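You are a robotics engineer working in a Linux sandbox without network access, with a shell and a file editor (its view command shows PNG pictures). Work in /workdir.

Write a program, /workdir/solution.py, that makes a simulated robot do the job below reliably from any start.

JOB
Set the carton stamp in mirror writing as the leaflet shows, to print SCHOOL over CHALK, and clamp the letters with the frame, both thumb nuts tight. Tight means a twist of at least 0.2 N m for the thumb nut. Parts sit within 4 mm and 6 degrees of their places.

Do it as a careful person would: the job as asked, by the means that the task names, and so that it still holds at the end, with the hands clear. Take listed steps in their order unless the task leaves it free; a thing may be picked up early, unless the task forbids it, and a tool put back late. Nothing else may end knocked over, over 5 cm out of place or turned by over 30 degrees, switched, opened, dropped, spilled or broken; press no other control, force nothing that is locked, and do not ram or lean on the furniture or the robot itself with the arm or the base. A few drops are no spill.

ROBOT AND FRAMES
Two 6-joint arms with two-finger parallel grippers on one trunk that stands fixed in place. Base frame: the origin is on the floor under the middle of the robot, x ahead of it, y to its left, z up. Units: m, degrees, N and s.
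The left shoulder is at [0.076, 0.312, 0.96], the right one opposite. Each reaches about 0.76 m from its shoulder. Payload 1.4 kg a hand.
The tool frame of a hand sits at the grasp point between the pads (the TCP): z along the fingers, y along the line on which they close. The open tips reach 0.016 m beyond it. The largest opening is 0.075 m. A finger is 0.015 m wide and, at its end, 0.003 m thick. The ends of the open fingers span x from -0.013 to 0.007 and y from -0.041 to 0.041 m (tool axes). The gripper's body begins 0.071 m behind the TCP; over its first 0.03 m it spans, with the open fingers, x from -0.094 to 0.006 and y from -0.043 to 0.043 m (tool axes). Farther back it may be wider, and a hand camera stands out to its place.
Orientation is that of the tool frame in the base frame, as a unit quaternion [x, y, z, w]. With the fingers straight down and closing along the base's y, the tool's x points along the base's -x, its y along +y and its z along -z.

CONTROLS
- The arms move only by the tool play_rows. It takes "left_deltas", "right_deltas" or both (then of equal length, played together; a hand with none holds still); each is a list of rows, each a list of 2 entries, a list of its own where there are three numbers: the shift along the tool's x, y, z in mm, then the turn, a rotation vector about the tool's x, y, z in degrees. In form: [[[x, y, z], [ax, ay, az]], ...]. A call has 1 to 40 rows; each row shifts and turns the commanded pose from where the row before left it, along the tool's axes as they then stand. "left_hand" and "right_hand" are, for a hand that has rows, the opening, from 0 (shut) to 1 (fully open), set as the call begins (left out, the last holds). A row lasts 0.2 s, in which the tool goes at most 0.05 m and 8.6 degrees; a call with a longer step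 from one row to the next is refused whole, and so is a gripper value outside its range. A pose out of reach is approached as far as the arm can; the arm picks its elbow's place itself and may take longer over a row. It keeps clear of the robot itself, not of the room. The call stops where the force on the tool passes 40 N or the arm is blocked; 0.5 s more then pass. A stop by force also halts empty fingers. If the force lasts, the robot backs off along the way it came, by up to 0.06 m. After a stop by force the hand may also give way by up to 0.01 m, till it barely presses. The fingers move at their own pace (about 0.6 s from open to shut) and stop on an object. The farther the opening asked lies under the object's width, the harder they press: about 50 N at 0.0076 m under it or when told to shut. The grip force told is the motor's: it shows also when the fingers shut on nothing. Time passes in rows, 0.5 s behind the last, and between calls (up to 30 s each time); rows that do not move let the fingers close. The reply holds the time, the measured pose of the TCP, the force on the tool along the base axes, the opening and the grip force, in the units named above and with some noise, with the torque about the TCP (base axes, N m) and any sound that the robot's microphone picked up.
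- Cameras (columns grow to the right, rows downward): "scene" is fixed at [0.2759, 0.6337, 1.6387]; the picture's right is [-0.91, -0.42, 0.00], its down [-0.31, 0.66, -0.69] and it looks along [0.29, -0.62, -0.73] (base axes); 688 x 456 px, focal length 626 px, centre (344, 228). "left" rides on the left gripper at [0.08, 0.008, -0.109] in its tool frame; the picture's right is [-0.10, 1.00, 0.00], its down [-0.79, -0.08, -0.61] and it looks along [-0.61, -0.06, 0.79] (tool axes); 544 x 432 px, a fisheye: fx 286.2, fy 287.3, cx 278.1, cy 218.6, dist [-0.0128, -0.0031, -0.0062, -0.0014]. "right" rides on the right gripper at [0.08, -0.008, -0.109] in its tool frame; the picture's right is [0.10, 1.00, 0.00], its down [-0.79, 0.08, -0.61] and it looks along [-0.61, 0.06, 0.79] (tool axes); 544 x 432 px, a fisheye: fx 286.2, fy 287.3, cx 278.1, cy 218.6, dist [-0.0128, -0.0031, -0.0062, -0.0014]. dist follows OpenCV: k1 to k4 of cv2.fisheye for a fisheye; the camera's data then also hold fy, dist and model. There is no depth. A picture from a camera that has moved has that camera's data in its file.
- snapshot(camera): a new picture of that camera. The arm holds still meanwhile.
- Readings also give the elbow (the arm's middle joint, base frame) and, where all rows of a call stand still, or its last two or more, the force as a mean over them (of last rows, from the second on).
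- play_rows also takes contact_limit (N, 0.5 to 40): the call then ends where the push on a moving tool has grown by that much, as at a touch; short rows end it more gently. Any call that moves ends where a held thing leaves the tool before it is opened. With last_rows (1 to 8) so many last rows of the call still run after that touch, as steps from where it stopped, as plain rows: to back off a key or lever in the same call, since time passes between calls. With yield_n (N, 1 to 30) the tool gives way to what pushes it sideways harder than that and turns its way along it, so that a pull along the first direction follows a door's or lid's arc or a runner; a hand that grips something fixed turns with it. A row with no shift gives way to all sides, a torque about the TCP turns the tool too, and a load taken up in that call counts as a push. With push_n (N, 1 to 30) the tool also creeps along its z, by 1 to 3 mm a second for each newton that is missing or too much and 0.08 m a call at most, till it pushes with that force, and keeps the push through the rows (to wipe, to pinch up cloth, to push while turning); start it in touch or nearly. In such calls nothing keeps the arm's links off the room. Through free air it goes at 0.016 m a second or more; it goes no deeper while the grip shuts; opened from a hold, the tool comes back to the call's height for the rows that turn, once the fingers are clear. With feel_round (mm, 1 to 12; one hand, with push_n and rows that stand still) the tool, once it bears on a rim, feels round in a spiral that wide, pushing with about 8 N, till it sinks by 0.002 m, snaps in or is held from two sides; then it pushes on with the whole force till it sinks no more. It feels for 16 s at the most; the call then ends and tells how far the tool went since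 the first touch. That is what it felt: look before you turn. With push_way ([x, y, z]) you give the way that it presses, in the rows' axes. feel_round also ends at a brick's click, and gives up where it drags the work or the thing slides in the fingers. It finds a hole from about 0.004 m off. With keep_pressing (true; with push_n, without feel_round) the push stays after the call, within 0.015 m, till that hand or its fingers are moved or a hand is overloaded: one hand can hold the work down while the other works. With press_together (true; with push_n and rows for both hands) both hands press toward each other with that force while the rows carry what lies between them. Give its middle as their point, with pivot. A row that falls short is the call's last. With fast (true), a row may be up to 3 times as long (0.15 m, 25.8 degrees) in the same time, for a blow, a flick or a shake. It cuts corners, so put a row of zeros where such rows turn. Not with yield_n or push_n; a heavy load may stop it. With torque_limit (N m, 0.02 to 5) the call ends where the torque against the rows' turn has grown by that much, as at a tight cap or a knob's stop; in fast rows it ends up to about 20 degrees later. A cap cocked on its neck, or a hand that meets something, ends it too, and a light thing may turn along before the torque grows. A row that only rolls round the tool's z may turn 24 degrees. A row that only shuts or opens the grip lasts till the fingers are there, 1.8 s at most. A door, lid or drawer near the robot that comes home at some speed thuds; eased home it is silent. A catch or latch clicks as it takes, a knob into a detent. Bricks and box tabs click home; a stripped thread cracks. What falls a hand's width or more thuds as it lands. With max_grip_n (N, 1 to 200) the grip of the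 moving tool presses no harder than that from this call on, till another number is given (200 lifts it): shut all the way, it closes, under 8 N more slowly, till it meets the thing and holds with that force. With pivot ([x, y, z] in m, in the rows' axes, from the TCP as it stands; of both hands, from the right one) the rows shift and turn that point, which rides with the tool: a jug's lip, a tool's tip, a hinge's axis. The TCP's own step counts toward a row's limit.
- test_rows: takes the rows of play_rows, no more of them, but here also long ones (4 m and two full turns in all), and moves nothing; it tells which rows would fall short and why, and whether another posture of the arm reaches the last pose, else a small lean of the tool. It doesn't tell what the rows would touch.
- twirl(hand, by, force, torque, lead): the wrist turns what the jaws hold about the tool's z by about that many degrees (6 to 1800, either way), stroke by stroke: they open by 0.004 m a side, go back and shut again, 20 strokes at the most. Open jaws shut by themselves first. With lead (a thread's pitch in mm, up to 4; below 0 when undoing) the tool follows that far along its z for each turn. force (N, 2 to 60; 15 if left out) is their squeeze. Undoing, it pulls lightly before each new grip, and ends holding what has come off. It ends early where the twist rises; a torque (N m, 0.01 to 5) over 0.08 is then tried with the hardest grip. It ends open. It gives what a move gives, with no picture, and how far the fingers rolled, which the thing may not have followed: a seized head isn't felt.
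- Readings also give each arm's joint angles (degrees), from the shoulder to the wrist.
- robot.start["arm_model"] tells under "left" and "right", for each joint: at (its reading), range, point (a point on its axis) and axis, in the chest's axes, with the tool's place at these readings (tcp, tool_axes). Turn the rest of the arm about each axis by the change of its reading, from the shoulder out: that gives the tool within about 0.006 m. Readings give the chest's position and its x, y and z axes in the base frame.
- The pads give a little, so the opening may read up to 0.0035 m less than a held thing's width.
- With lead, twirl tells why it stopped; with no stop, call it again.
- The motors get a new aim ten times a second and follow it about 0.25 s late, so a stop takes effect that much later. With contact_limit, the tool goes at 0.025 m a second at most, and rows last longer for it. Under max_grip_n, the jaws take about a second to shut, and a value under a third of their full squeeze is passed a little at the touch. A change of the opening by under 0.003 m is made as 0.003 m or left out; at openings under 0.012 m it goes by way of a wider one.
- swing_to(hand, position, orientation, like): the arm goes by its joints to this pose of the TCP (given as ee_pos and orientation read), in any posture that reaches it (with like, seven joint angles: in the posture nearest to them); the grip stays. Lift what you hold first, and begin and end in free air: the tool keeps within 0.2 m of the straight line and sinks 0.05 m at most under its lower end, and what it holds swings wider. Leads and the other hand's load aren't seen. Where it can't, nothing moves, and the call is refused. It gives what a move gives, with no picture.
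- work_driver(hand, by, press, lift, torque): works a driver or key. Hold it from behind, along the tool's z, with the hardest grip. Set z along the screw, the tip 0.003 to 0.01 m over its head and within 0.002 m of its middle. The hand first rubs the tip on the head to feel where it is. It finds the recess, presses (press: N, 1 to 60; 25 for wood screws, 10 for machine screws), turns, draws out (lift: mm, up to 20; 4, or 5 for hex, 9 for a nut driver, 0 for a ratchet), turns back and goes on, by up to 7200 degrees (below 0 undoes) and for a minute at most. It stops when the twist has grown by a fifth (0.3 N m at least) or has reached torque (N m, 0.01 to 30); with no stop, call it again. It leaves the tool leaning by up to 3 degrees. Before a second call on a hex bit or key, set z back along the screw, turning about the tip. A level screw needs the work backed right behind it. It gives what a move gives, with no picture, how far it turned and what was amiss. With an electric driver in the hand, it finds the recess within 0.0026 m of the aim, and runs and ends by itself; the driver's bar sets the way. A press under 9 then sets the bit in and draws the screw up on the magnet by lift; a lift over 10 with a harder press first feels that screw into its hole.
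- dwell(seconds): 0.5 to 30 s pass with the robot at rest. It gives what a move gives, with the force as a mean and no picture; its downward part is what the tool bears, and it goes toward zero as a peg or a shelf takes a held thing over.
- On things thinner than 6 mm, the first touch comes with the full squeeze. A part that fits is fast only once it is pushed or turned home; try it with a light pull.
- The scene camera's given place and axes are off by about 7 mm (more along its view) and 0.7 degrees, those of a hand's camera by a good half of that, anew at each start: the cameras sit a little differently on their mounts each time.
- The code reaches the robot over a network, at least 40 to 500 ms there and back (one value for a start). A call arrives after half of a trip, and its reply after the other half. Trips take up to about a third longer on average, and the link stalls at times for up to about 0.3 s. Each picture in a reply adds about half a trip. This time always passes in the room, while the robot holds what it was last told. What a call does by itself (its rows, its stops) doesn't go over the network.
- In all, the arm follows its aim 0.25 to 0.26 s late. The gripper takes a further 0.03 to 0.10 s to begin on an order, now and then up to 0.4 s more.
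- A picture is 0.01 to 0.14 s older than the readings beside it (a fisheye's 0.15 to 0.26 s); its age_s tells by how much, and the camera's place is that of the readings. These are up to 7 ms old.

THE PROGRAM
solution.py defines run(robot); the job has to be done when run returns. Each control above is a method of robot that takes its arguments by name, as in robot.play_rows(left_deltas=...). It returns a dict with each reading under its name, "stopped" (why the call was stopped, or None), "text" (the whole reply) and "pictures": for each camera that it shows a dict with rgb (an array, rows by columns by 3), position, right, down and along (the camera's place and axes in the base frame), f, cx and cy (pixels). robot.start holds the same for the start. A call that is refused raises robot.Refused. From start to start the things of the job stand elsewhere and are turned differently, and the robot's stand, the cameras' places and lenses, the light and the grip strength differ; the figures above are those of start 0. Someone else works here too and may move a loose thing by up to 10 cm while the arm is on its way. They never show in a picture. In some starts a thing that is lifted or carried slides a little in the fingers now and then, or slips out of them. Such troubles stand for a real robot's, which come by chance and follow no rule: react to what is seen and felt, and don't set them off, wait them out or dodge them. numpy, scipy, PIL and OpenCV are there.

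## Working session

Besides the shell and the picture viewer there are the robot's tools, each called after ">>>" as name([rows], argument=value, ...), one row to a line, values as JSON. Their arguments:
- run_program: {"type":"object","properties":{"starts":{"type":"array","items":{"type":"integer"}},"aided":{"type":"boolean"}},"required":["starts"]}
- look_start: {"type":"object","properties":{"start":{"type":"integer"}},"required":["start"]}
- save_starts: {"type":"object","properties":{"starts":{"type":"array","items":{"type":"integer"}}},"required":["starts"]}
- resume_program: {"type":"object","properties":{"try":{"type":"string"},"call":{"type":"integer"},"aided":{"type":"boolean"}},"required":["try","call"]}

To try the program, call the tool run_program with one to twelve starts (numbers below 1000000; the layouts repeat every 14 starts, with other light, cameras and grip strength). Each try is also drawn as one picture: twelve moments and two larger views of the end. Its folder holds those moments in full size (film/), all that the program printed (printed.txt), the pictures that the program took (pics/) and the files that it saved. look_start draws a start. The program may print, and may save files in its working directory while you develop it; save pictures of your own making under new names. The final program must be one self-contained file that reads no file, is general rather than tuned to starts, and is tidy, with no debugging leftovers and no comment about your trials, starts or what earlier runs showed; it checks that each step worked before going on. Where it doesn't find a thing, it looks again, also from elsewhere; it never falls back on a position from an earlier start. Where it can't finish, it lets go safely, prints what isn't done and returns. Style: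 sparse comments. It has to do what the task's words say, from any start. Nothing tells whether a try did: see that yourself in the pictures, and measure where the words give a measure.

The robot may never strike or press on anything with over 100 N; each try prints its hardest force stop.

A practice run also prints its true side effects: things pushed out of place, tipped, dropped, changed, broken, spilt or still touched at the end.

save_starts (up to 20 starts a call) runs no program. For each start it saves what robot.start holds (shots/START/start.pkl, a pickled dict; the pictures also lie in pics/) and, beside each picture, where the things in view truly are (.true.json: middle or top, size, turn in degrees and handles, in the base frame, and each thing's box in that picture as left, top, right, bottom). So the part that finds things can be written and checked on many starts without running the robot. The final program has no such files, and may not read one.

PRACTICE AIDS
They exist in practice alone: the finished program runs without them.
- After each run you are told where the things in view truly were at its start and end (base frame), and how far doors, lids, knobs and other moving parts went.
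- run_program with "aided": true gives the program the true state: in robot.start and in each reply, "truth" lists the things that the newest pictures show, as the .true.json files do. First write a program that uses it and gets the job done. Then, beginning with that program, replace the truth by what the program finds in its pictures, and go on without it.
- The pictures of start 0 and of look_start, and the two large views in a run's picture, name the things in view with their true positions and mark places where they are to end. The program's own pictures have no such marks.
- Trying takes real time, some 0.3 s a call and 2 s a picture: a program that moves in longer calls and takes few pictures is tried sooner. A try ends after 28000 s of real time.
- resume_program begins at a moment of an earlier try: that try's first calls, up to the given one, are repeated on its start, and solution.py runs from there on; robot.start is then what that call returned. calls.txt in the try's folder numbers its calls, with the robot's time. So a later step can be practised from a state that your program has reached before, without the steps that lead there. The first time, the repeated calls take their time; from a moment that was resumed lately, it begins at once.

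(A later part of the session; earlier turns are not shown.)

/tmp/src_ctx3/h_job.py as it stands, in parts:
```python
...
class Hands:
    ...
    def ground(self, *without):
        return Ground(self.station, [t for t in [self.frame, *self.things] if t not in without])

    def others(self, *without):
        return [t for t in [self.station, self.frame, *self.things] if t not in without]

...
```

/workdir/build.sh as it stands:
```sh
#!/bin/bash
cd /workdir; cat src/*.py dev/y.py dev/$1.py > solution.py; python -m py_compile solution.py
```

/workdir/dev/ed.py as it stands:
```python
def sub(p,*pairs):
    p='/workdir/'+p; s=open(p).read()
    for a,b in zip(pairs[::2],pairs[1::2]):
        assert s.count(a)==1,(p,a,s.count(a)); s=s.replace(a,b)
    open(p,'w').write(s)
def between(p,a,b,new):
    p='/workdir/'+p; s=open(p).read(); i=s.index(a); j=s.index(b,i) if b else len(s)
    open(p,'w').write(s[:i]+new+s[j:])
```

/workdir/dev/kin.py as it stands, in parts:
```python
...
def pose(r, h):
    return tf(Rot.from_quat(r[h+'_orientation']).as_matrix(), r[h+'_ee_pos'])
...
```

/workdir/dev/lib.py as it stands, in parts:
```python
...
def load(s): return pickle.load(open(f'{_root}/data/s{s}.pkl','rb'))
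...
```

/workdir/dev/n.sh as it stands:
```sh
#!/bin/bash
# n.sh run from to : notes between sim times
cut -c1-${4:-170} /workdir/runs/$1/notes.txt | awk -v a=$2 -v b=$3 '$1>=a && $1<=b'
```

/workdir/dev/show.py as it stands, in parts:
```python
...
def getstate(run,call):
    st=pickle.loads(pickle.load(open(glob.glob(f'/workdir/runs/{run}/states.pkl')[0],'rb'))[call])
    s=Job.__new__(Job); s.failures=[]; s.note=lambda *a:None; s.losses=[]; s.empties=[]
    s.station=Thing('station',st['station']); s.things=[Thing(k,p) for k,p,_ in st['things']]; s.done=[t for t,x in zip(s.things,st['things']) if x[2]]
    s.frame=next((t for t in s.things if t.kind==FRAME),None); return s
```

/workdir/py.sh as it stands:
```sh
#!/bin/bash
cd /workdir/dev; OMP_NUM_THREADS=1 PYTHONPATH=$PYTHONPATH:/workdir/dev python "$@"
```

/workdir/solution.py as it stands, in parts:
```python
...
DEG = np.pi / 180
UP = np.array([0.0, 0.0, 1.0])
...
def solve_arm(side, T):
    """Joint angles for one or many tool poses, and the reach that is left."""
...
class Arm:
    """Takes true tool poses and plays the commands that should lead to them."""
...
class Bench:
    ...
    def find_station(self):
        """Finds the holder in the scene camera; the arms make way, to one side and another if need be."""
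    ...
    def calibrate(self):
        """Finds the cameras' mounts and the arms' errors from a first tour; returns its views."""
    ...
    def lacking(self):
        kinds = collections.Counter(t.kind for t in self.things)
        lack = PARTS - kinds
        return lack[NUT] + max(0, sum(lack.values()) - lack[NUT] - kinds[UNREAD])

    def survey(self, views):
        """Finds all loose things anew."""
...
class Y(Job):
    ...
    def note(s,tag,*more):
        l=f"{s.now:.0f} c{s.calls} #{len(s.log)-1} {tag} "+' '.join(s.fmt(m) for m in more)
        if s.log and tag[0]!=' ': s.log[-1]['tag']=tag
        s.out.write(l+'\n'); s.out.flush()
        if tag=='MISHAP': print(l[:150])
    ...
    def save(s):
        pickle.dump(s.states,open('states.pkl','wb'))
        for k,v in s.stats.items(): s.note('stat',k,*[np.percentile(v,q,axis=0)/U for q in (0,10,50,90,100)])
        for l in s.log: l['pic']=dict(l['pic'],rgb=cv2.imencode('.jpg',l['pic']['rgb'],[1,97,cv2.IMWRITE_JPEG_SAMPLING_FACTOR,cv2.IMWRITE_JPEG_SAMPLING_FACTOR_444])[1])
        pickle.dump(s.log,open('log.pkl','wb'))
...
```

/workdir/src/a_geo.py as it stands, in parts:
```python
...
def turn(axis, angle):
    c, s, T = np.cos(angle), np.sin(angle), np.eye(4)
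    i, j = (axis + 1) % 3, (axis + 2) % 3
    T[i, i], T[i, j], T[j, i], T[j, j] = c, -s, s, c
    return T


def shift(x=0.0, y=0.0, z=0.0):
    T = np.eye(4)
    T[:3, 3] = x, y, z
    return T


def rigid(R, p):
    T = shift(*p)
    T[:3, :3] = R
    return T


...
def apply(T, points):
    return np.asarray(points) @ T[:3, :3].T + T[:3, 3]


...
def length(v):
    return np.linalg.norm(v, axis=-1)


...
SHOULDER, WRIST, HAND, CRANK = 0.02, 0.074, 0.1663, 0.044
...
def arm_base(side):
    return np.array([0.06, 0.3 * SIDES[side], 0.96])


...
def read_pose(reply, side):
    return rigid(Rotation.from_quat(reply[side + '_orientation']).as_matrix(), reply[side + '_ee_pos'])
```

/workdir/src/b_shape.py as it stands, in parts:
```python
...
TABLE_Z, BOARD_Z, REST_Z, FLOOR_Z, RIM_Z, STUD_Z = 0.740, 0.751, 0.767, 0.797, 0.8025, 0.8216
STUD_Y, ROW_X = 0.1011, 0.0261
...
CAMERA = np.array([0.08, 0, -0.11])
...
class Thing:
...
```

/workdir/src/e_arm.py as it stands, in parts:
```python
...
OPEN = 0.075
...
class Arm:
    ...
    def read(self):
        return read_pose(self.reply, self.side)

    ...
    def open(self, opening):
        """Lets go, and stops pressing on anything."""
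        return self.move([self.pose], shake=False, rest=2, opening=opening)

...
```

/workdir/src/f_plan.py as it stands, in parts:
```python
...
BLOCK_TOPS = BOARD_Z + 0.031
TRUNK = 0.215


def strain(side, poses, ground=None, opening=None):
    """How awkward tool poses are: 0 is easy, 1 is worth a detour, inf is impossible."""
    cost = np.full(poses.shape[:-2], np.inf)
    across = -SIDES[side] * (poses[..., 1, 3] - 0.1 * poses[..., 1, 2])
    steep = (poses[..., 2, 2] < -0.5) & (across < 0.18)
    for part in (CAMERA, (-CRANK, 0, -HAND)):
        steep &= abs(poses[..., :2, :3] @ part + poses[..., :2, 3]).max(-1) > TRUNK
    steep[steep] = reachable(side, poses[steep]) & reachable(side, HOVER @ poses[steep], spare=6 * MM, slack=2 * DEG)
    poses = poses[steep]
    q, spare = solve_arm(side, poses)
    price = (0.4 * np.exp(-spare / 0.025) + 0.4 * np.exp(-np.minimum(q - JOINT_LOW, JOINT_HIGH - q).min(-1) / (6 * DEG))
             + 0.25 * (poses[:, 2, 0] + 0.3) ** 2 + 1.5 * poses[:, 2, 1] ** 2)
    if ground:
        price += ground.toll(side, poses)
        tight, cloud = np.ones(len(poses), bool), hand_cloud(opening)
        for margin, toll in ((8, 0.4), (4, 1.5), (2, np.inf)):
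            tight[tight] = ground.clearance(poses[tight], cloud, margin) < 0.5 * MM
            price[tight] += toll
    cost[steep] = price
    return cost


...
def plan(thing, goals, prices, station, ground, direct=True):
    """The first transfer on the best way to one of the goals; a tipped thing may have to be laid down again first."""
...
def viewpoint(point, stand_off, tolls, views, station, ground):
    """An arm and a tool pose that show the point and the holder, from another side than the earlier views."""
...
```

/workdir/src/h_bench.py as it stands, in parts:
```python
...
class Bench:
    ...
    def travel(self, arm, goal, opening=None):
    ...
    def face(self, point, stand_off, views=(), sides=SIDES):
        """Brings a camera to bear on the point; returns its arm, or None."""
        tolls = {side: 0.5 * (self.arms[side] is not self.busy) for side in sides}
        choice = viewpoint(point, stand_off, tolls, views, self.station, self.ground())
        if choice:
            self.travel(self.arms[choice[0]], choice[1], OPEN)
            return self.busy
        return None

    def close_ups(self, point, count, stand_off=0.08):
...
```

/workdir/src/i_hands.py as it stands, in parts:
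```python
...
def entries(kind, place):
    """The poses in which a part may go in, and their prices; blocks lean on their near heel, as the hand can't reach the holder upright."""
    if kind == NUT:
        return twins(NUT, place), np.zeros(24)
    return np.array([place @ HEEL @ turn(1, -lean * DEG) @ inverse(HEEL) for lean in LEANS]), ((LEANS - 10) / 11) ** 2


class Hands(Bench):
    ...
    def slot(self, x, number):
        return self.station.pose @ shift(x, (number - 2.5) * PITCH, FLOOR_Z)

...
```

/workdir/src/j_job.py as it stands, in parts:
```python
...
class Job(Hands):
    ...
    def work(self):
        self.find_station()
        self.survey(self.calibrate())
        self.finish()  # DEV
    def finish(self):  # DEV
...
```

>>> run_program(starts=[50,51,52,53,54,55,56,57,60,61,62,63])

```text
start 50: the program ran to its end; ended at 1637 s after 695 calls; force stops 0; side effects: none; picture: runs/033_start50/film.png
truly, at the start (base frame, m): letter s block middle [0.645, -0.109, 0.766], turned -98.0 degrees; letter c block middle [0.532, 0.21, 0.766], turned -72.0 degrees; letter h block middle [0.616, -0.238, 0.766], turned -160.0 degrees; letter o block middle [0.441, 0.216, 0.766], turned 73.0 degrees; letter o block middle [0.536, -0.316, 0.766], turned -169.0 degrees; letter l block middle [0.507, 0.111, 0.766], turned -107.0 degrees; letter c block middle [0.561, 0.101, 0.766], turned -54.0 degrees; letter h block middle [0.435, -0.223, 0.766], turned -175.0 degrees; letter a block middle [0.452, -0.441, 0.76], turned -145.0 degrees; letter l block middle [0.629, 0.196, 0.766], turned -70.0 degrees; letter k block middle [0.398, 0.309, 0.75], turned 119.0 degrees; blank block middle [0.424, 0.104, 0.764], turned 122.0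 degrees; clamp frame middle [0.42, -0.07, 0.771], turned -90.0 degrees; thumb nut middle [0.495, 0.275, 0.758], turned 4.0 degrees; thumb nut middle [0.519, -0.403, 0.758], turned -14.0 degrees; letter r block middle [0.49, -0.25, 0.766], turned 0.0 degrees
truly, at the end (base frame, m): letter s block middle [0.58, -0.121, 0.812], turned -90.0 degrees; letter c block middle [0.58, -0.101, 0.812], turned -90.0 degrees; letter h block middle [0.58, -0.081, 0.812], turned -90.0 degrees; letter o block middle [0.581, -0.042, 0.812], turned -90.0 degrees; letter o block middle [0.58, -0.062, 0.812], turned -90.0 degrees; letter l block middle [0.581, -0.022, 0.812], turned -90.0 degrees; letter c block middle [0.529, -0.121, 0.812], turned -91.0 degrees; letter h block middle [0.529, -0.101, 0.812], turned -91.0 degrees; letter a block middle [0.529, -0.081, 0.812], turned -91.0 degrees; letter l block middle [0.529, -0.061, 0.812], turned -91.0 degrees; letter k block middle [0.529, -0.041, 0.812], turned -90.0 degrees; blank block middle [0.53, -0.021, 0.81], turned 90.0 degrees; clamp frame middle [0.554, -0.071, 0.807], turned -90.0 degrees; thumb nut middle [0.556, 0.03, 0.818], turned -16.0 degrees; thumb nut middle [0.554, -0.172, 0.818], turned -63.0 degrees; letter e block middle [0.49, -0.31, 0.766], turned -90.0 degrees
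Trying again: the A is not where it was.
Trying again: the left arm stopped: stopped in row 6 (left hand): the held thing left the tool; the commanded pose is now the measured one.

start 51: the program ran to its end; ended at 1556 s after 634 calls; force stops 0; side effects: none; picture: runs/033_start51/film.png
truly, at the start (base frame, m): letter s block middle [0.626, -0.296, 0.766], turned -43.0 degrees; letter c block middle [0.56, 0.106, 0.766], turned 58.0 degrees; letter h block middle [0.434, -0.353, 0.766], turned -44.0 degrees; letter o block middle [0.489, 0.221, 0.766], turned 22.0 degrees; letter o block middle [0.42, -0.3, 0.766], turned -90.0 degrees; letter l block middle [0.625, 0.111, 0.766], turned 159.0 degrees; letter c block middle [0.54, 0.056, 0.766], turned -48.0 degrees; letter h block middle [0.595, -0.372, 0.766], turned -9.0 degrees; letter a block middle [0.488, -0.487, 0.755], turned 69.0 degrees; letter l block middle [0.442, 0.269, 0.755], turned 179.0 degrees; letter k block middle [0.618, 0.041, 0.766], turned 148.0 degrees; blank block middle [0.557, 0.215, 0.764], turned 88.0 degrees; clamp frame middle [0.42, -0.12, 0.771], turned -90.0 degrees; thumb nut middle [0.42, 0.18, 0.758], turned -90.0 degrees; thumb nut middle [0.388, -0.421, 0.758], turned 170.0 degrees; letter e block middle [0.49, -0.36, 0.766], turned -90.0 degrees
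truly, at the end (base frame, m): letter s block middle [0.58, -0.171, 0.812], turned -90.0 degrees; letter c block middle [0.529, -0.17, 0.812], turned -91.0 degrees; letter h block middle [0.529, -0.15, 0.812], turned 89.0 degrees; letter o block middle [0.581, -0.091, 0.812], turned -90.0 degrees; letter o block middle [0.581, -0.111, 0.812], turned 89.0 degrees; letter l block middle [0.581, -0.072, 0.812], turned -90.0 degrees; letter c block middle [0.58, -0.151, 0.812], turned -91.0 degrees; letter h block middle [0.58, -0.131, 0.812], turned 89.0 degrees; letter a block middle [0.529, -0.13, 0.812], turned -91.0 degrees; letter l block middle [0.529, -0.111, 0.812], turned -90.0 degrees; letter k block middle [0.529, -0.091, 0.812], turned -90.0 degrees; blank block middle [0.529, -0.07, 0.81], turned 90.0 degrees; clamp frame middle [0.555, -0.121, 0.807], turned -90.0 degrees; thumb nut middle [0.556, -0.019, 0.818], turned -89.0 degrees; thumb nut middle [0.554, -0.221, 0.818], turned 71.0 degrees; letter e block middle [0.49, -0.36, 0.766], turned -90.0 degrees

start 52: the program ran to its end; ended at 1412 s after 621 calls; force stops 0; side effects: none; picture: runs/033_start52/film.png
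truly, at the start (base frame, m): letter s block middle [0.513, -0.248, 0.766], turned 98.0 degrees; letter c block middle [0.54, 0.148, 0.766], turned -9.0 degrees; letter h block middle [0.598, -0.142, 0.766], turned -78.0 degrees; letter o block middle [0.477, 0.359, 0.755], turned -74.0 degrees; letter o block middle [0.565, -0.268, 0.766], turned 7.0 degrees; letter l block middle [0.451, 0.275, 0.766], turned -78.0 degrees; letter c block middle [0.585, 0.191, 0.766], turned -123.0 degrees; letter h block middle [0.594, -0.02, 0.766], turned -157.0 degrees; letter a block middle [0.43, -0.366, 0.766], turned -12.0 degrees; letter l block middle [0.376, 0.215, 0.766], turned 152.0 degrees; letter k block middle [0.461, 0.173, 0.766], turned 50.0 degrees; blank block middle [0.416, 0.375, 0.753], turned 71.0 degrees; clamp frame middle [0.37, -0.02, 0.771], turned -90.0 degrees; thumb nut middle [0.589, 0.277, 0.758], turned -93.0 degrees; thumb nut middle [0.526, -0.362, 0.758], turned 46.0 degrees; letter e block middle [0.44, -0.26, 0.766], turned -90.0 degrees
truly, at the end (base frame, m): letter s block middle [0.53, -0.071, 0.812], turned -91.0 degrees; letter c block middle [0.53, -0.051, 0.812], turned -91.0 degrees; letter h block middle [0.531, -0.031, 0.812], turned 89.0 degrees; letter o block middle [0.531, 0.008, 0.812], turned -91.0 degrees; letter o block middle [0.531, -0.012, 0.812], turned 89.0 degrees; letter l block middle [0.479, -0.011, 0.812], turned -91.0 degrees; letter c block middle [0.479, -0.07, 0.812], turned -91.0 degrees; letter h block middle [0.479, -0.051, 0.812], turned -91.0 degrees; letter a block middle [0.479, -0.031, 0.812], turned -91.0 degrees; letter l block middle [0.531, 0.028, 0.812], turned -91.0 degrees; letter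 k block middle [0.48, 0.009, 0.812], turned -91.0 degrees; blank block middle [0.48, 0.03, 0.81], turned -90.0 degrees; clamp frame middle [0.504, -0.02, 0.807], turned -91.0 degrees; thumb nut middle [0.506, 0.081, 0.818], turned -179.0 degrees; thumb nut middle [0.504, -0.121, 0.818], turned 13.0 degrees; letter e block middle [0.44, -0.26, 0.766], turned -90.0 degrees

start 53: the program ran to its end; ended at 1477 s after 646 calls; force stops 0; side effects: none; picture: runs/033_start53/film.png
truly, at the start (base frame, m): letter s block middle [0.649, -0.267, 0.766], turned 24.0 degrees; letter c block middle [0.414, 0.306, 0.755], turned -154.0 degrees; letter h block middle [0.637, -0.22, 0.766], turned -70.0 degrees; letter o block middle [0.625, 0.087, 0.766], turned 148.0 degrees; letter o block middle [0.447, -0.251, 0.766], turned 61.0 degrees; letter l block middle [0.503, 0.121, 0.766], turned -30.0 degrees; letter c block middle [0.569, 0.272, 0.766], turned -56.0 degrees; letter h block middle [0.428, -0.294, 0.766], turned -94.0 degrees; letter a block middle [0.338, -0.371, 0.755], turned -102.0 degrees; letter l block middle [0.453, 0.086, 0.766], turned -3.0 degrees; letter k block middle [0.621, 0.14, 0.766], turned 130.0 degrees; blank block middle [0.465, 0.238, 0.764], turned 165.0 degrees; clamp frame middle [0.42, -0.07, 0.771], turned -90.0 degrees; thumb nut middle [0.467, 0.302, 0.747], turned -27.0 degrees; thumb nut middle [0.416, -0.403, 0.758], turned 44.0 degrees; letter r block middle [0.49, -0.25, 0.766], turned 0.0 degrees
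truly, at the end (base frame, m): letter s block middle [0.58, -0.121, 0.812], turned -91.0 degrees; letter c block middle [0.529, -0.12, 0.812], turned -91.0 degrees; letter h block middle [0.529, -0.101, 0.812], turned -91.0 degrees; letter o block middle [0.581, -0.042, 0.812], turned -91.0 degrees; letter o block middle [0.581, -0.062, 0.812], turned -91.0 degrees; letter l block middle [0.581, -0.022, 0.812], turned -91.0 degrees; letter c block middle [0.58, -0.101, 0.812], turned -91.0 degrees; letter h block middle [0.581, -0.082, 0.812], turned -91.0 degrees; letter a block middle [0.529, -0.081, 0.812], turned -91.0 degrees; letter l block middle [0.529, -0.061, 0.812], turned -91.0 degrees; letter k block middle [0.53, -0.041, 0.812], turned -91.0 degrees; blank block middle [0.53, -0.02, 0.81], turned 90.0 degrees; clamp frame middle [0.555, -0.071, 0.807], turned -91.0 degrees; thumb nut middle [0.556, 0.03, 0.818], turned -25.0 degrees; thumb nut middle [0.554, -0.171, 0.818], turned -59.0 degrees; letter e block middle [0.49, -0.31, 0.766], turned -90.0 degrees

start 54: the program ran to its end; ended at 121 s after 43 calls; force stops 0; side effects: none; picture: runs/033_start54/film.png
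truly, at the start (base frame, m): letter s block middle [0.606, -0.066, 0.766], turned 157.0 degrees; letter c block middle [0.518, 0.181, 0.766], turned 144.0 degrees; letter h block middle [0.546, -0.366, 0.766], turned -15.0 degrees; letter o block middle [0.6, 0.044, 0.766], turned 148.0 degrees; letter o block middle [0.597, -0.322, 0.766], turned 52.0 degrees; letter l block middle [0.573, 0.108, 0.766], turned 158.0 degrees; letter c block middle [0.593, 0.163, 0.766], turned -101.0 degrees; letter h block middle [0.355, -0.342, 0.766], turned -92.0 degrees; letter a block middle [0.474, -0.444, 0.766], turned -126.0 degrees; letter l block middle [0.362, 0.22, 0.766], turned 47.0 degrees; letter k block middle [0.469, 0.132, 0.766], turned 4.0 degrees; blank block middle [0.515, 0.246, 0.758], turned -47.0 degrees; clamp frame middle [0.37, -0.12, 0.771], turned -90.0 degrees; thumb nut middle [0.459, 0.244, 0.747], turned 124.0 degrees; thumb nut middle [0.287, -0.435, 0.752], turned -95.0 degrees; carton stamp mount middle [0.505, -0.12, 0.787], turned -90.0 degrees
truly, at the end (base frame, m): letter s block middle [0.606, -0.066, 0.766], turned 157.0 degrees; letter c block middle [0.518, 0.181, 0.766], turned 144.0 degrees; letter h block middle [0.546, -0.366, 0.766], turned -15.0 degrees; letter o block middle [0.6, 0.044, 0.766], turned 148.0 degrees; letter o block middle [0.597, -0.322, 0.766], turned 52.0 degrees; letter l block middle [0.573, 0.108, 0.766], turned 158.0 degrees; letter c block middle [0.593, 0.163, 0.766], turned -101.0 degrees; letter h block middle [0.355, -0.342, 0.766], turned -92.0 degrees; letter a block middle [0.474, -0.444, 0.766], turned -126.0 degrees; letter l block middle [0.362, 0.22, 0.766], turned 47.0 degrees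; letter k block middle [0.469, 0.132, 0.766], turned 4.0 degrees; blank block middle [0.515, 0.246, 0.758], turned -47.0 degrees; clamp frame middle [0.37, -0.12, 0.771], turned -90.0 degrees; thumb nut middle [0.459, 0.244, 0.747], turned 124.0 degrees; thumb nut middle [0.287, -0.435, 0.752], turned -95.0 degrees; letter e block middle [0.44, -0.36, 0.766], turned -90.0 degrees
Gave up: the right arm stopped: the pose is out of reach. Not done: setting the S, setting the C, setting the H, setting the O, setting the O, setting the L, setting the C, setting the H, setting the A, setting the L, setting the K, setting the blank, laying the frame on, tightening the thumb nuts.

start 55: the program ran to its end; ended at 1766 s after 691 calls; force stops 0; side effects: none; picture: runs/033_start55/film.png
truly, at the start (base frame, m): letter s block middle [0.56, -0.35, 0.766], turned -90.0 degrees; letter c block middle [0.537, 0.141, 0.766], turned 151.0 degrees; letter h block middle [0.544, -0.427, 0.766], turned 157.0 degrees; letter o block middle [0.51, 0.042, 0.766], turned -132.0 degrees; letter o block middle [0.43, -0.319, 0.766], turned -136.0 degrees; letter l block middle [0.444, 0.23, 0.755], turned 90.0 degrees; letter c block middle [0.533, 0.095, 0.766], turned -96.0 degrees; letter h block middle [0.626, -0.367, 0.766], turned -166.0 degrees; letter a block middle [0.586, -0.499, 0.766], turned -89.0 degrees; letter l block middle [0.634, 0.062, 0.766], turned 158.0 degrees; letter k block middle [0.631, 0.002, 0.766], turned -42.0 degrees; blank block middle [0.505, 0.199, 0.758], turned -168.0 degrees; clamp frame middle [0.42, -0.17, 0.771], turned -90.0 degrees; thumb nut middle [0.404, 0.17, 0.758], turned 133.0 degrees; thumb nut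 middle [0.515, -0.559, 0.747], turned 156.0 degrees; letter r block middle [0.49, -0.35, 0.766], turned 0.0 degrees
truly, at the end (base frame, m): letter s block middle [0.58, -0.22, 0.812], turned -91.0 degrees; letter c block middle [0.529, -0.219, 0.812], turned -91.0 degrees; letter h block middle [0.529, -0.2, 0.812], turned -91.0 degrees; letter o block middle [0.581, -0.161, 0.812], turned -91.0 degrees; letter o block middle [0.581, -0.141, 0.812], turned 89.0 degrees; letter l block middle [0.53, -0.16, 0.812], turned -91.0 degrees; letter c block middle [0.58, -0.2, 0.812], turned -91.0 degrees; letter h block middle [0.581, -0.181, 0.812], turned -91.0 degrees; letter a block middle [0.529, -0.18, 0.812], turned -91.0 degrees; letter l block middle [0.581, -0.121, 0.812], turned -91.0 degrees; letter k block middle [0.53, -0.14, 0.812], turned -91.0 degrees; blank block middle [0.53, -0.12, 0.81], turned 90.0 degrees; clamp frame middle [0.555, -0.169, 0.807], turned -90.0 degrees; thumb nut middle [0.556, -0.069, 0.818], turned 41.0 degrees; thumb nut middle [0.554, -0.271, 0.818], turned 104.0 degrees; letter e block middle [0.49, -0.41, 0.766], turned -90.0 degrees

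start 56: the program ran to its end; ended at 2192 s after 850 calls; force stops 0; side effects: none; picture: runs/033_start56/film.png
truly, at the start (base frame, m): letter s block middle [0.649, -0.081, 0.766], turned -67.0 degrees; letter c block middle [0.529, 0.15, 0.766], turned 1.0 degrees; letter h block middle [0.565, -0.284, 0.766], turned -12.0 degrees; letter o block middle [0.504, 0.098, 0.766], turned -75.0 degrees; letter o block middle [0.652, -0.338, 0.766], turned -26.0 degrees; letter l block middle [0.591, 0.17, 0.766], turned 32.0 degrees; letter c block middle [0.476, 0.158, 0.766], turned -147.0 degrees; letter h block middle [0.42, -0.36, 0.766], turned -90.0 degrees; letter a block middle [0.446, -0.493, 0.755], turned -32.0 degrees; letter l block middle [0.525, 0.207, 0.766], turned -141.0 degrees; letter k block middle [0.423, 0.279, 0.755], turned -98.0 degrees; blank block middle [0.629, 0.049, 0.764], turned -92.0 degrees; clamp frame middle [0.42, -0.12, 0.771], turned -90.0 degrees; thumb nut middle [0.449, 0.064, 0.758], turned -157.0 degrees; thumb nut middle [0.584, -0.463, 0.758], turned 155.0 degrees; carton stamp mount middle [0.555, -0.12, 0.787], turned -90.0 degrees
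truly, at the end (base frame, m): letter s block middle [0.58, -0.171, 0.812], turned -90.0 degrees; letter c block middle [0.58, -0.151, 0.812], turned -90.0 degrees; letter h block middle [0.58, -0.131, 0.812], turned 90.0 degrees; letter o block middle [0.581, -0.092, 0.812], turned -90.0 degrees; letter o block middle [0.58, -0.111, 0.812], turned 90.0 degrees; letter l block middle [0.581, -0.072, 0.812], turned -90.0 degrees; letter c block middle [0.528, -0.17, 0.812], turned -90.0 degrees; letter h block middle [0.528, -0.151, 0.812], turned 90.0 degrees; letter a block middle [0.528, -0.131, 0.812], turned -90.0 degrees; letter l block middle [0.529, -0.111, 0.812], turned -90.0 degrees; letter k block middle [0.529, -0.091, 0.812], turned -90.0 degrees; blank block middle [0.529, -0.07, 0.81], turned -90.0 degrees; clamp frame middle [0.554, -0.12, 0.807], turned -90.0 degrees; thumb nut middle [0.555, -0.019, 0.818], turned 128.0 degrees; thumb nut middle [0.554, -0.221, 0.818], turned 132.0 degrees; letter e block middle [0.49, -0.36, 0.766], turned -90.0 degrees
Trying again: the S is not where it was.
Trying again: the L is not where it was.
Trying again: the L does not sit in its place.
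Trying again: the left arm stopped: stopped in row 8 (left hand): the held thing left the tool; the commanded pose is now the measured one.

start 57: the program ran to its end; ended at 1652 s after 722 calls; force stops 0; side effects: none; picture: runs/033_start57/film.png
truly, at the start (base frame, m): letter s block middle [0.641, -0.172, 0.766], turned -100.0 degrees; letter c block middle [0.466, 0.165, 0.766], turned 87.0 degrees; letter h block middle [0.587, -0.234, 0.766], turned 174.0 degrees; letter o block middle [0.561, 0.181, 0.766], turned 32.0 degrees; letter o block middle [0.47, -0.2, 0.766], turned -90.0 degrees; letter l block middle [0.465, 0.362, 0.755], turned 97.0 degrees; letter c block middle [0.547, 0.229, 0.766], turned -79.0 degrees; letter h block middle [0.648, -0.248, 0.766], turned 3.0 degrees; letter a block middle [0.602, -0.311, 0.766], turned -172.0 degrees; letter l block middle [0.496, 0.206, 0.766], turned -178.0 degrees; letter k block middle [0.592, 0.306, 0.766], turned -35.0 degrees; blank block middle [0.69, 0.245, 0.764], turned -37.0 degrees; clamp frame middle [0.47, -0.02, 0.771], turned -90.0 degrees; thumb nut middle [0.558, 0.343, 0.752], turned 175.0 degrees; thumb nut middle [0.51, -0.38, 0.752], turned -50.0 degrees; letter e block middle [0.54, -0.26, 0.766], turned -90.0 degrees
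truly, at the end (base frame, m): letter s block middle [0.63, -0.071, 0.812], turned -90.0 degrees; letter c block middle [0.63, -0.051, 0.812], turned -91.0 degrees; letter h block middle [0.63, -0.031, 0.812], turned -91.0 degrees; letter o block middle [0.631, -0.011, 0.812], turned -91.0 degrees; letter o block middle [0.631, 0.008, 0.812], turned -91.0 degrees; letter l block middle [0.579, -0.011, 0.812], turned -91.0 degrees; letter c block middle [0.579, -0.07, 0.812], turned -91.0 degrees; letter h block middle [0.579, -0.05, 0.812], turned 89.0 degrees; letter a block middle [0.579, -0.031, 0.812], turned -91.0 degrees; letter l block middle [0.631, 0.029, 0.812], turned -91.0 degrees; letter k block middle [0.579, 0.009, 0.812], turned -90.0 degrees; blank block middle [0.579, 0.029, 0.81], turned -90.0 degrees; clamp frame middle [0.605, -0.019, 0.807], turned -90.0 degrees; thumb nut middle [0.606, 0.081, 0.818], turned 173.0 degrees; thumb nut middle [0.604, -0.121, 0.818], turned -27.0 degrees; letter e block middle [0.54, -0.26, 0.766], turned -90.0 degrees
Trying again: the K is not where it was.

start 60: the program ran to its end; ended at 1994 s after 777 calls; force stops 0; side effects: none; picture: runs/033_start60/film.png
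truly, at the start (base frame, m): letter s block middle [0.585, -0.317, 0.766], turned 97.0 degrees; letter c block middle [0.676, 0.054, 0.766], turned -28.0 degrees; letter h block middle [0.481, -0.338, 0.766], turned 87.0 degrees; letter o block middle [0.478, 0.229, 0.755], turned -59.0 degrees; letter o block middle [0.692, -0.287, 0.766], turned 15.0 degrees; letter l block middle [0.575, 0.204, 0.755], turned -174.0 degrees; letter c block middle [0.47, 0.07, 0.766], turned -90.0 degrees; letter h block middle [0.487, -0.388, 0.766], turned 103.0 degrees; letter a block middle [0.446, -0.465, 0.766], turned 98.0 degrees; letter l block middle [0.523, 0.056, 0.766], turned 2.0 degrees; letter k block middle [0.693, 0.001, 0.766], turned 49.0 degrees; blank block middle [0.54, 0.203, 0.75], turned 38.0 degrees; clamp frame middle [0.47, -0.17, 0.771], turned -90.0 degrees; thumb nut middle [0.656, 0.157, 0.758], turned -49.0 degrees; thumb nut middle [0.665, -0.455, 0.758], turned 148.0 degrees; letter e block middle [0.54, -0.41, 0.766], turned -90.0 degrees
truly, at the end (base frame, m): letter s block middle [0.631, -0.22, 0.812], turned -90.0 degrees; letter c block middle [0.631, -0.2, 0.812], turned -90.0 degrees; letter h block middle [0.631, -0.18, 0.812], turned -90.0 degrees; letter o block middle [0.631, -0.14, 0.812], turned -90.0 degrees; letter o block middle [0.631, -0.16, 0.812], turned 90.0 degrees; letter l block middle [0.58, -0.159, 0.812], turned -91.0 degrees; letter c block middle [0.579, -0.218, 0.812], turned -91.0 degrees; letter h block middle [0.58, -0.199, 0.812], turned -91.0 degrees; letter a block middle [0.58, -0.179, 0.812], turned -91.0 degrees; letter l block middle [0.631, -0.121, 0.812], turned -90.0 degrees; letter k block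 middle [0.58, -0.139, 0.812], turned -91.0 degrees; blank block middle [0.58, -0.119, 0.81], turned 89.0 degrees; clamp frame middle [0.606, -0.17, 0.807], turned -90.0 degrees; thumb nut middle [0.606, -0.069, 0.818], turned -77.0 degrees; thumb nut middle [0.604, -0.271, 0.818], turned 105.0 degrees; letter e block middle [0.54, -0.41, 0.766], turned -90.0 degrees
Trying again: there is no K that a hand can take.

start 61: the program ran to its end; ended at 1707 s after 688 calls; force stops 0; side effects: none; picture: runs/033_start61/film.png
truly, at the start (base frame, m): letter s block middle [0.49, -0.166, 0.766], turned -111.0 degrees; letter c block middle [0.588, 0.259, 0.766], turned 97.0 degrees; letter h block middle [0.596, -0.053, 0.766], turned 115.0 degrees; letter o block middle [0.471, 0.173, 0.766], turned 60.0 degrees; letter o block middle [0.506, -0.278, 0.766], turned 155.0 degrees; letter l block middle [0.446, 0.281, 0.766], turned 71.0 degrees; letter c block middle [0.534, 0.269, 0.766], turned -177.0 degrees; letter h block middle [0.377, -0.267, 0.766], turned -38.0 degrees; letter a block middle [0.422, -0.398, 0.755], turned 25.0 degrees; letter l block middle [0.368, 0.364, 0.75], turned 69.0 degrees; letter k block middle [0.543, 0.366, 0.75], turned -130.0 degrees; blank block middle [0.351, 0.237, 0.764], turned 64.0 degrees; clamp frame middle [0.37, -0.02, 0.771], turned -90.0 degrees; thumb nut middle [0.537, 0.173, 0.758], turned 120.0 degrees; thumb nut middle [0.576, -0.333, 0.758], turned 156.0 degrees; letter e block middle [0.44, -0.26, 0.766], turned -90.0 degrees
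truly, at the end (base frame, m): letter s block middle [0.53, -0.071, 0.812], turned -91.0 degrees; letter c block middle [0.53, -0.051, 0.812], turned -91.0 degrees; letter h block middle [0.479, -0.051, 0.812], turned 90.0 degrees; letter o block middle [0.531, -0.012, 0.812], turned -91.0 degrees; letter o block middle [0.531, 0.008, 0.812], turned -91.0 degrees; letter l block middle [0.531, 0.028, 0.812], turned -91.0 degrees; letter c block middle [0.478, -0.071, 0.812], turned -90.0 degrees; letter h block middle [0.53, -0.031, 0.812], turned 89.0 degrees; letter a block middle [0.479, -0.031, 0.812], turned -90.0 degrees; letter l block middle [0.479, -0.011, 0.812], turned -90.0 degrees; letter k block middle [0.479, 0.009, 0.812], turned -91.0 degrees; blank block middle [0.479, 0.029, 0.81], turned -90.0 degrees; clamp frame middle [0.504, -0.021, 0.807], turned -90.0 degrees; thumb nut middle [0.506, 0.081, 0.818], turned 48.0 degrees; thumb nut middle [0.504, -0.121, 0.818], turned 124.0 degrees; letter e block middle [0.44, -0.26, 0.766], turned -90.0 degrees

start 62: the program ran to its end; ended at 1598 s after 660 calls; force stops 0; side effects: none; picture: runs/033_start62/film.png
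truly, at the start (base frame, m): letter s block middle [0.558, -0.319, 0.766], turned -74.0 degrees; letter c block middle [0.534, 0.207, 0.755], turned 1.0 degrees; letter h block middle [0.64, -0.339, 0.766], turned -35.0 degrees; letter o block middle [0.61, 0.054, 0.766], turned -162.0 degrees; letter o block middle [0.426, -0.416, 0.766], turned 126.0 degrees; letter l block middle [0.519, 0.157, 0.766], turned 165.0 degrees; letter c block middle [0.639, -0.008, 0.766], turned -89.0 degrees; letter h block middle [0.58, -0.409, 0.766], turned 127.0 degrees; letter a block middle [0.492, -0.514, 0.766], turned -34.0 degrees; letter l block middle [0.562, 0.137, 0.766], turned 166.0 degrees; letter k block middle [0.47, 0.136, 0.766], turned 24.0 degrees; blank block middle [0.644, 0.102, 0.764], turned 6.0 degrees; clamp frame middle [0.42, -0.17, 0.771], turned -90.0 degrees; thumb nut middle [0.42, 0.201, 0.747], turned -78.0 degrees; thumb nut middle [0.569, -0.466, 0.758], turned 18.0 degrees; letter e block middle [0.49, -0.41, 0.766], turned -90.0 degrees
truly, at the end (base frame, m): letter s block middle [0.581, -0.221, 0.812], turned -91.0 degrees; letter c block middle [0.529, -0.22, 0.812], turned -91.0 degrees; letter h block middle [0.581, -0.181, 0.812], turned 89.0 degrees; letter o block middle [0.582, -0.162, 0.812], turned 89.0 degrees; letter o block middle [0.582, -0.142, 0.812], turned -91.0 degrees; letter l block middle [0.53, -0.161, 0.812], turned -91.0 degrees; letter c block middle [0.581, -0.201, 0.812], turned -91.0 degrees; letter h block middle [0.529, -0.2, 0.812], turned -91.0 degrees; letter a block middle [0.529, -0.181, 0.812], turned -91.0 degrees; letter l block middle [0.582, -0.121, 0.812], turned -90.0 degrees; letter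 k block middle [0.53, -0.141, 0.812], turned -91.0 degrees; blank block middle [0.53, -0.12, 0.81], turned -90.0 degrees; clamp frame middle [0.556, -0.17, 0.807], turned -91.0 degrees; thumb nut middle [0.556, -0.069, 0.818], turned -63.0 degrees; thumb nut middle [0.554, -0.271, 0.818], turned -21.0 degrees; letter e block middle [0.49, -0.41, 0.766], turned -90.0 degrees
Trying again: the fingers missed the nut.

start 63: the program ran to its end; ended at 1814 s after 782 calls; force stops 0; side effects: none; picture: runs/033_start63/film.png
truly, at the start (base frame, m): letter s block middle [0.708, -0.237, 0.766], turned 99.0 degrees; letter c block middle [0.673, 0.152, 0.766], turned 118.0 degrees; letter h block middle [0.707, -0.29, 0.766], turned 36.0 degrees; letter o block middle [0.65, 0.097, 0.766], turned 39.0 degrees; letter o block middle [0.499, -0.318, 0.766], turned 69.0 degrees; letter l block middle [0.493, 0.063, 0.766], turned -159.0 degrees; letter c block middle [0.476, 0.228, 0.766], turned -8.0 degrees; letter h block middle [0.48, -0.371, 0.766], turned 178.0 degrees; letter a block middle [0.432, -0.494, 0.755], turned -180.0 degrees; letter l block middle [0.547, 0.125, 0.766], turned 124.0 degrees; letter k block middle [0.589, 0.263, 0.754], turned 162.0 degrees; blank block middle [0.497, 0.126, 0.764], turned -177.0 degrees; clamp frame middle [0.47, -0.12, 0.771], turned -90.0 degrees; thumb nut middle [0.539, 0.071, 0.758], turned -160.0 degrees; thumb nut middle [0.489, -0.444, 0.758], turned 10.0 degrees; letter e block middle [0.54, -0.36, 0.766], turned -90.0 degrees
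truly, at the end (base frame, m): letter s block middle [0.63, -0.171, 0.812], turned -91.0 degrees; letter c block middle [0.63, -0.151, 0.812], turned -91.0 degrees; letter h block middle [0.579, -0.151, 0.812], turned 89.0 degrees; letter o block middle [0.631, -0.092, 0.812], turned 89.0 degrees; letter o block middle [0.631, -0.112, 0.812], turned 89.0 degrees; letter l block middle [0.631, -0.072, 0.812], turned -91.0 degrees; letter c block middle [0.579, -0.171, 0.812], turned -91.0 degrees; letter h block middle [0.631, -0.132, 0.812], turned -91.0 degrees; letter a block middle [0.579, -0.13, 0.812], turned -91.0 degrees; letter l block middle [0.579, -0.11, 0.812], turned -91.0 degrees; letter k block middle [0.579, -0.091, 0.812], turned -91.0 degrees; blank block middle [0.58, -0.071, 0.81], turned 89.0 degrees; clamp frame middle [0.605, -0.121, 0.807], turned -91.0 degrees; thumb nut middle [0.606, -0.019, 0.818], turned 140.0 degrees; thumb nut middle [0.604, -0.221, 0.818], turned -40.0 degrees; letter e block middle [0.54, -0.36, 0.766], turned -90.0 degrees
Trying again: the C is not where it was.
Trying again: the A does not sit in its place.
```

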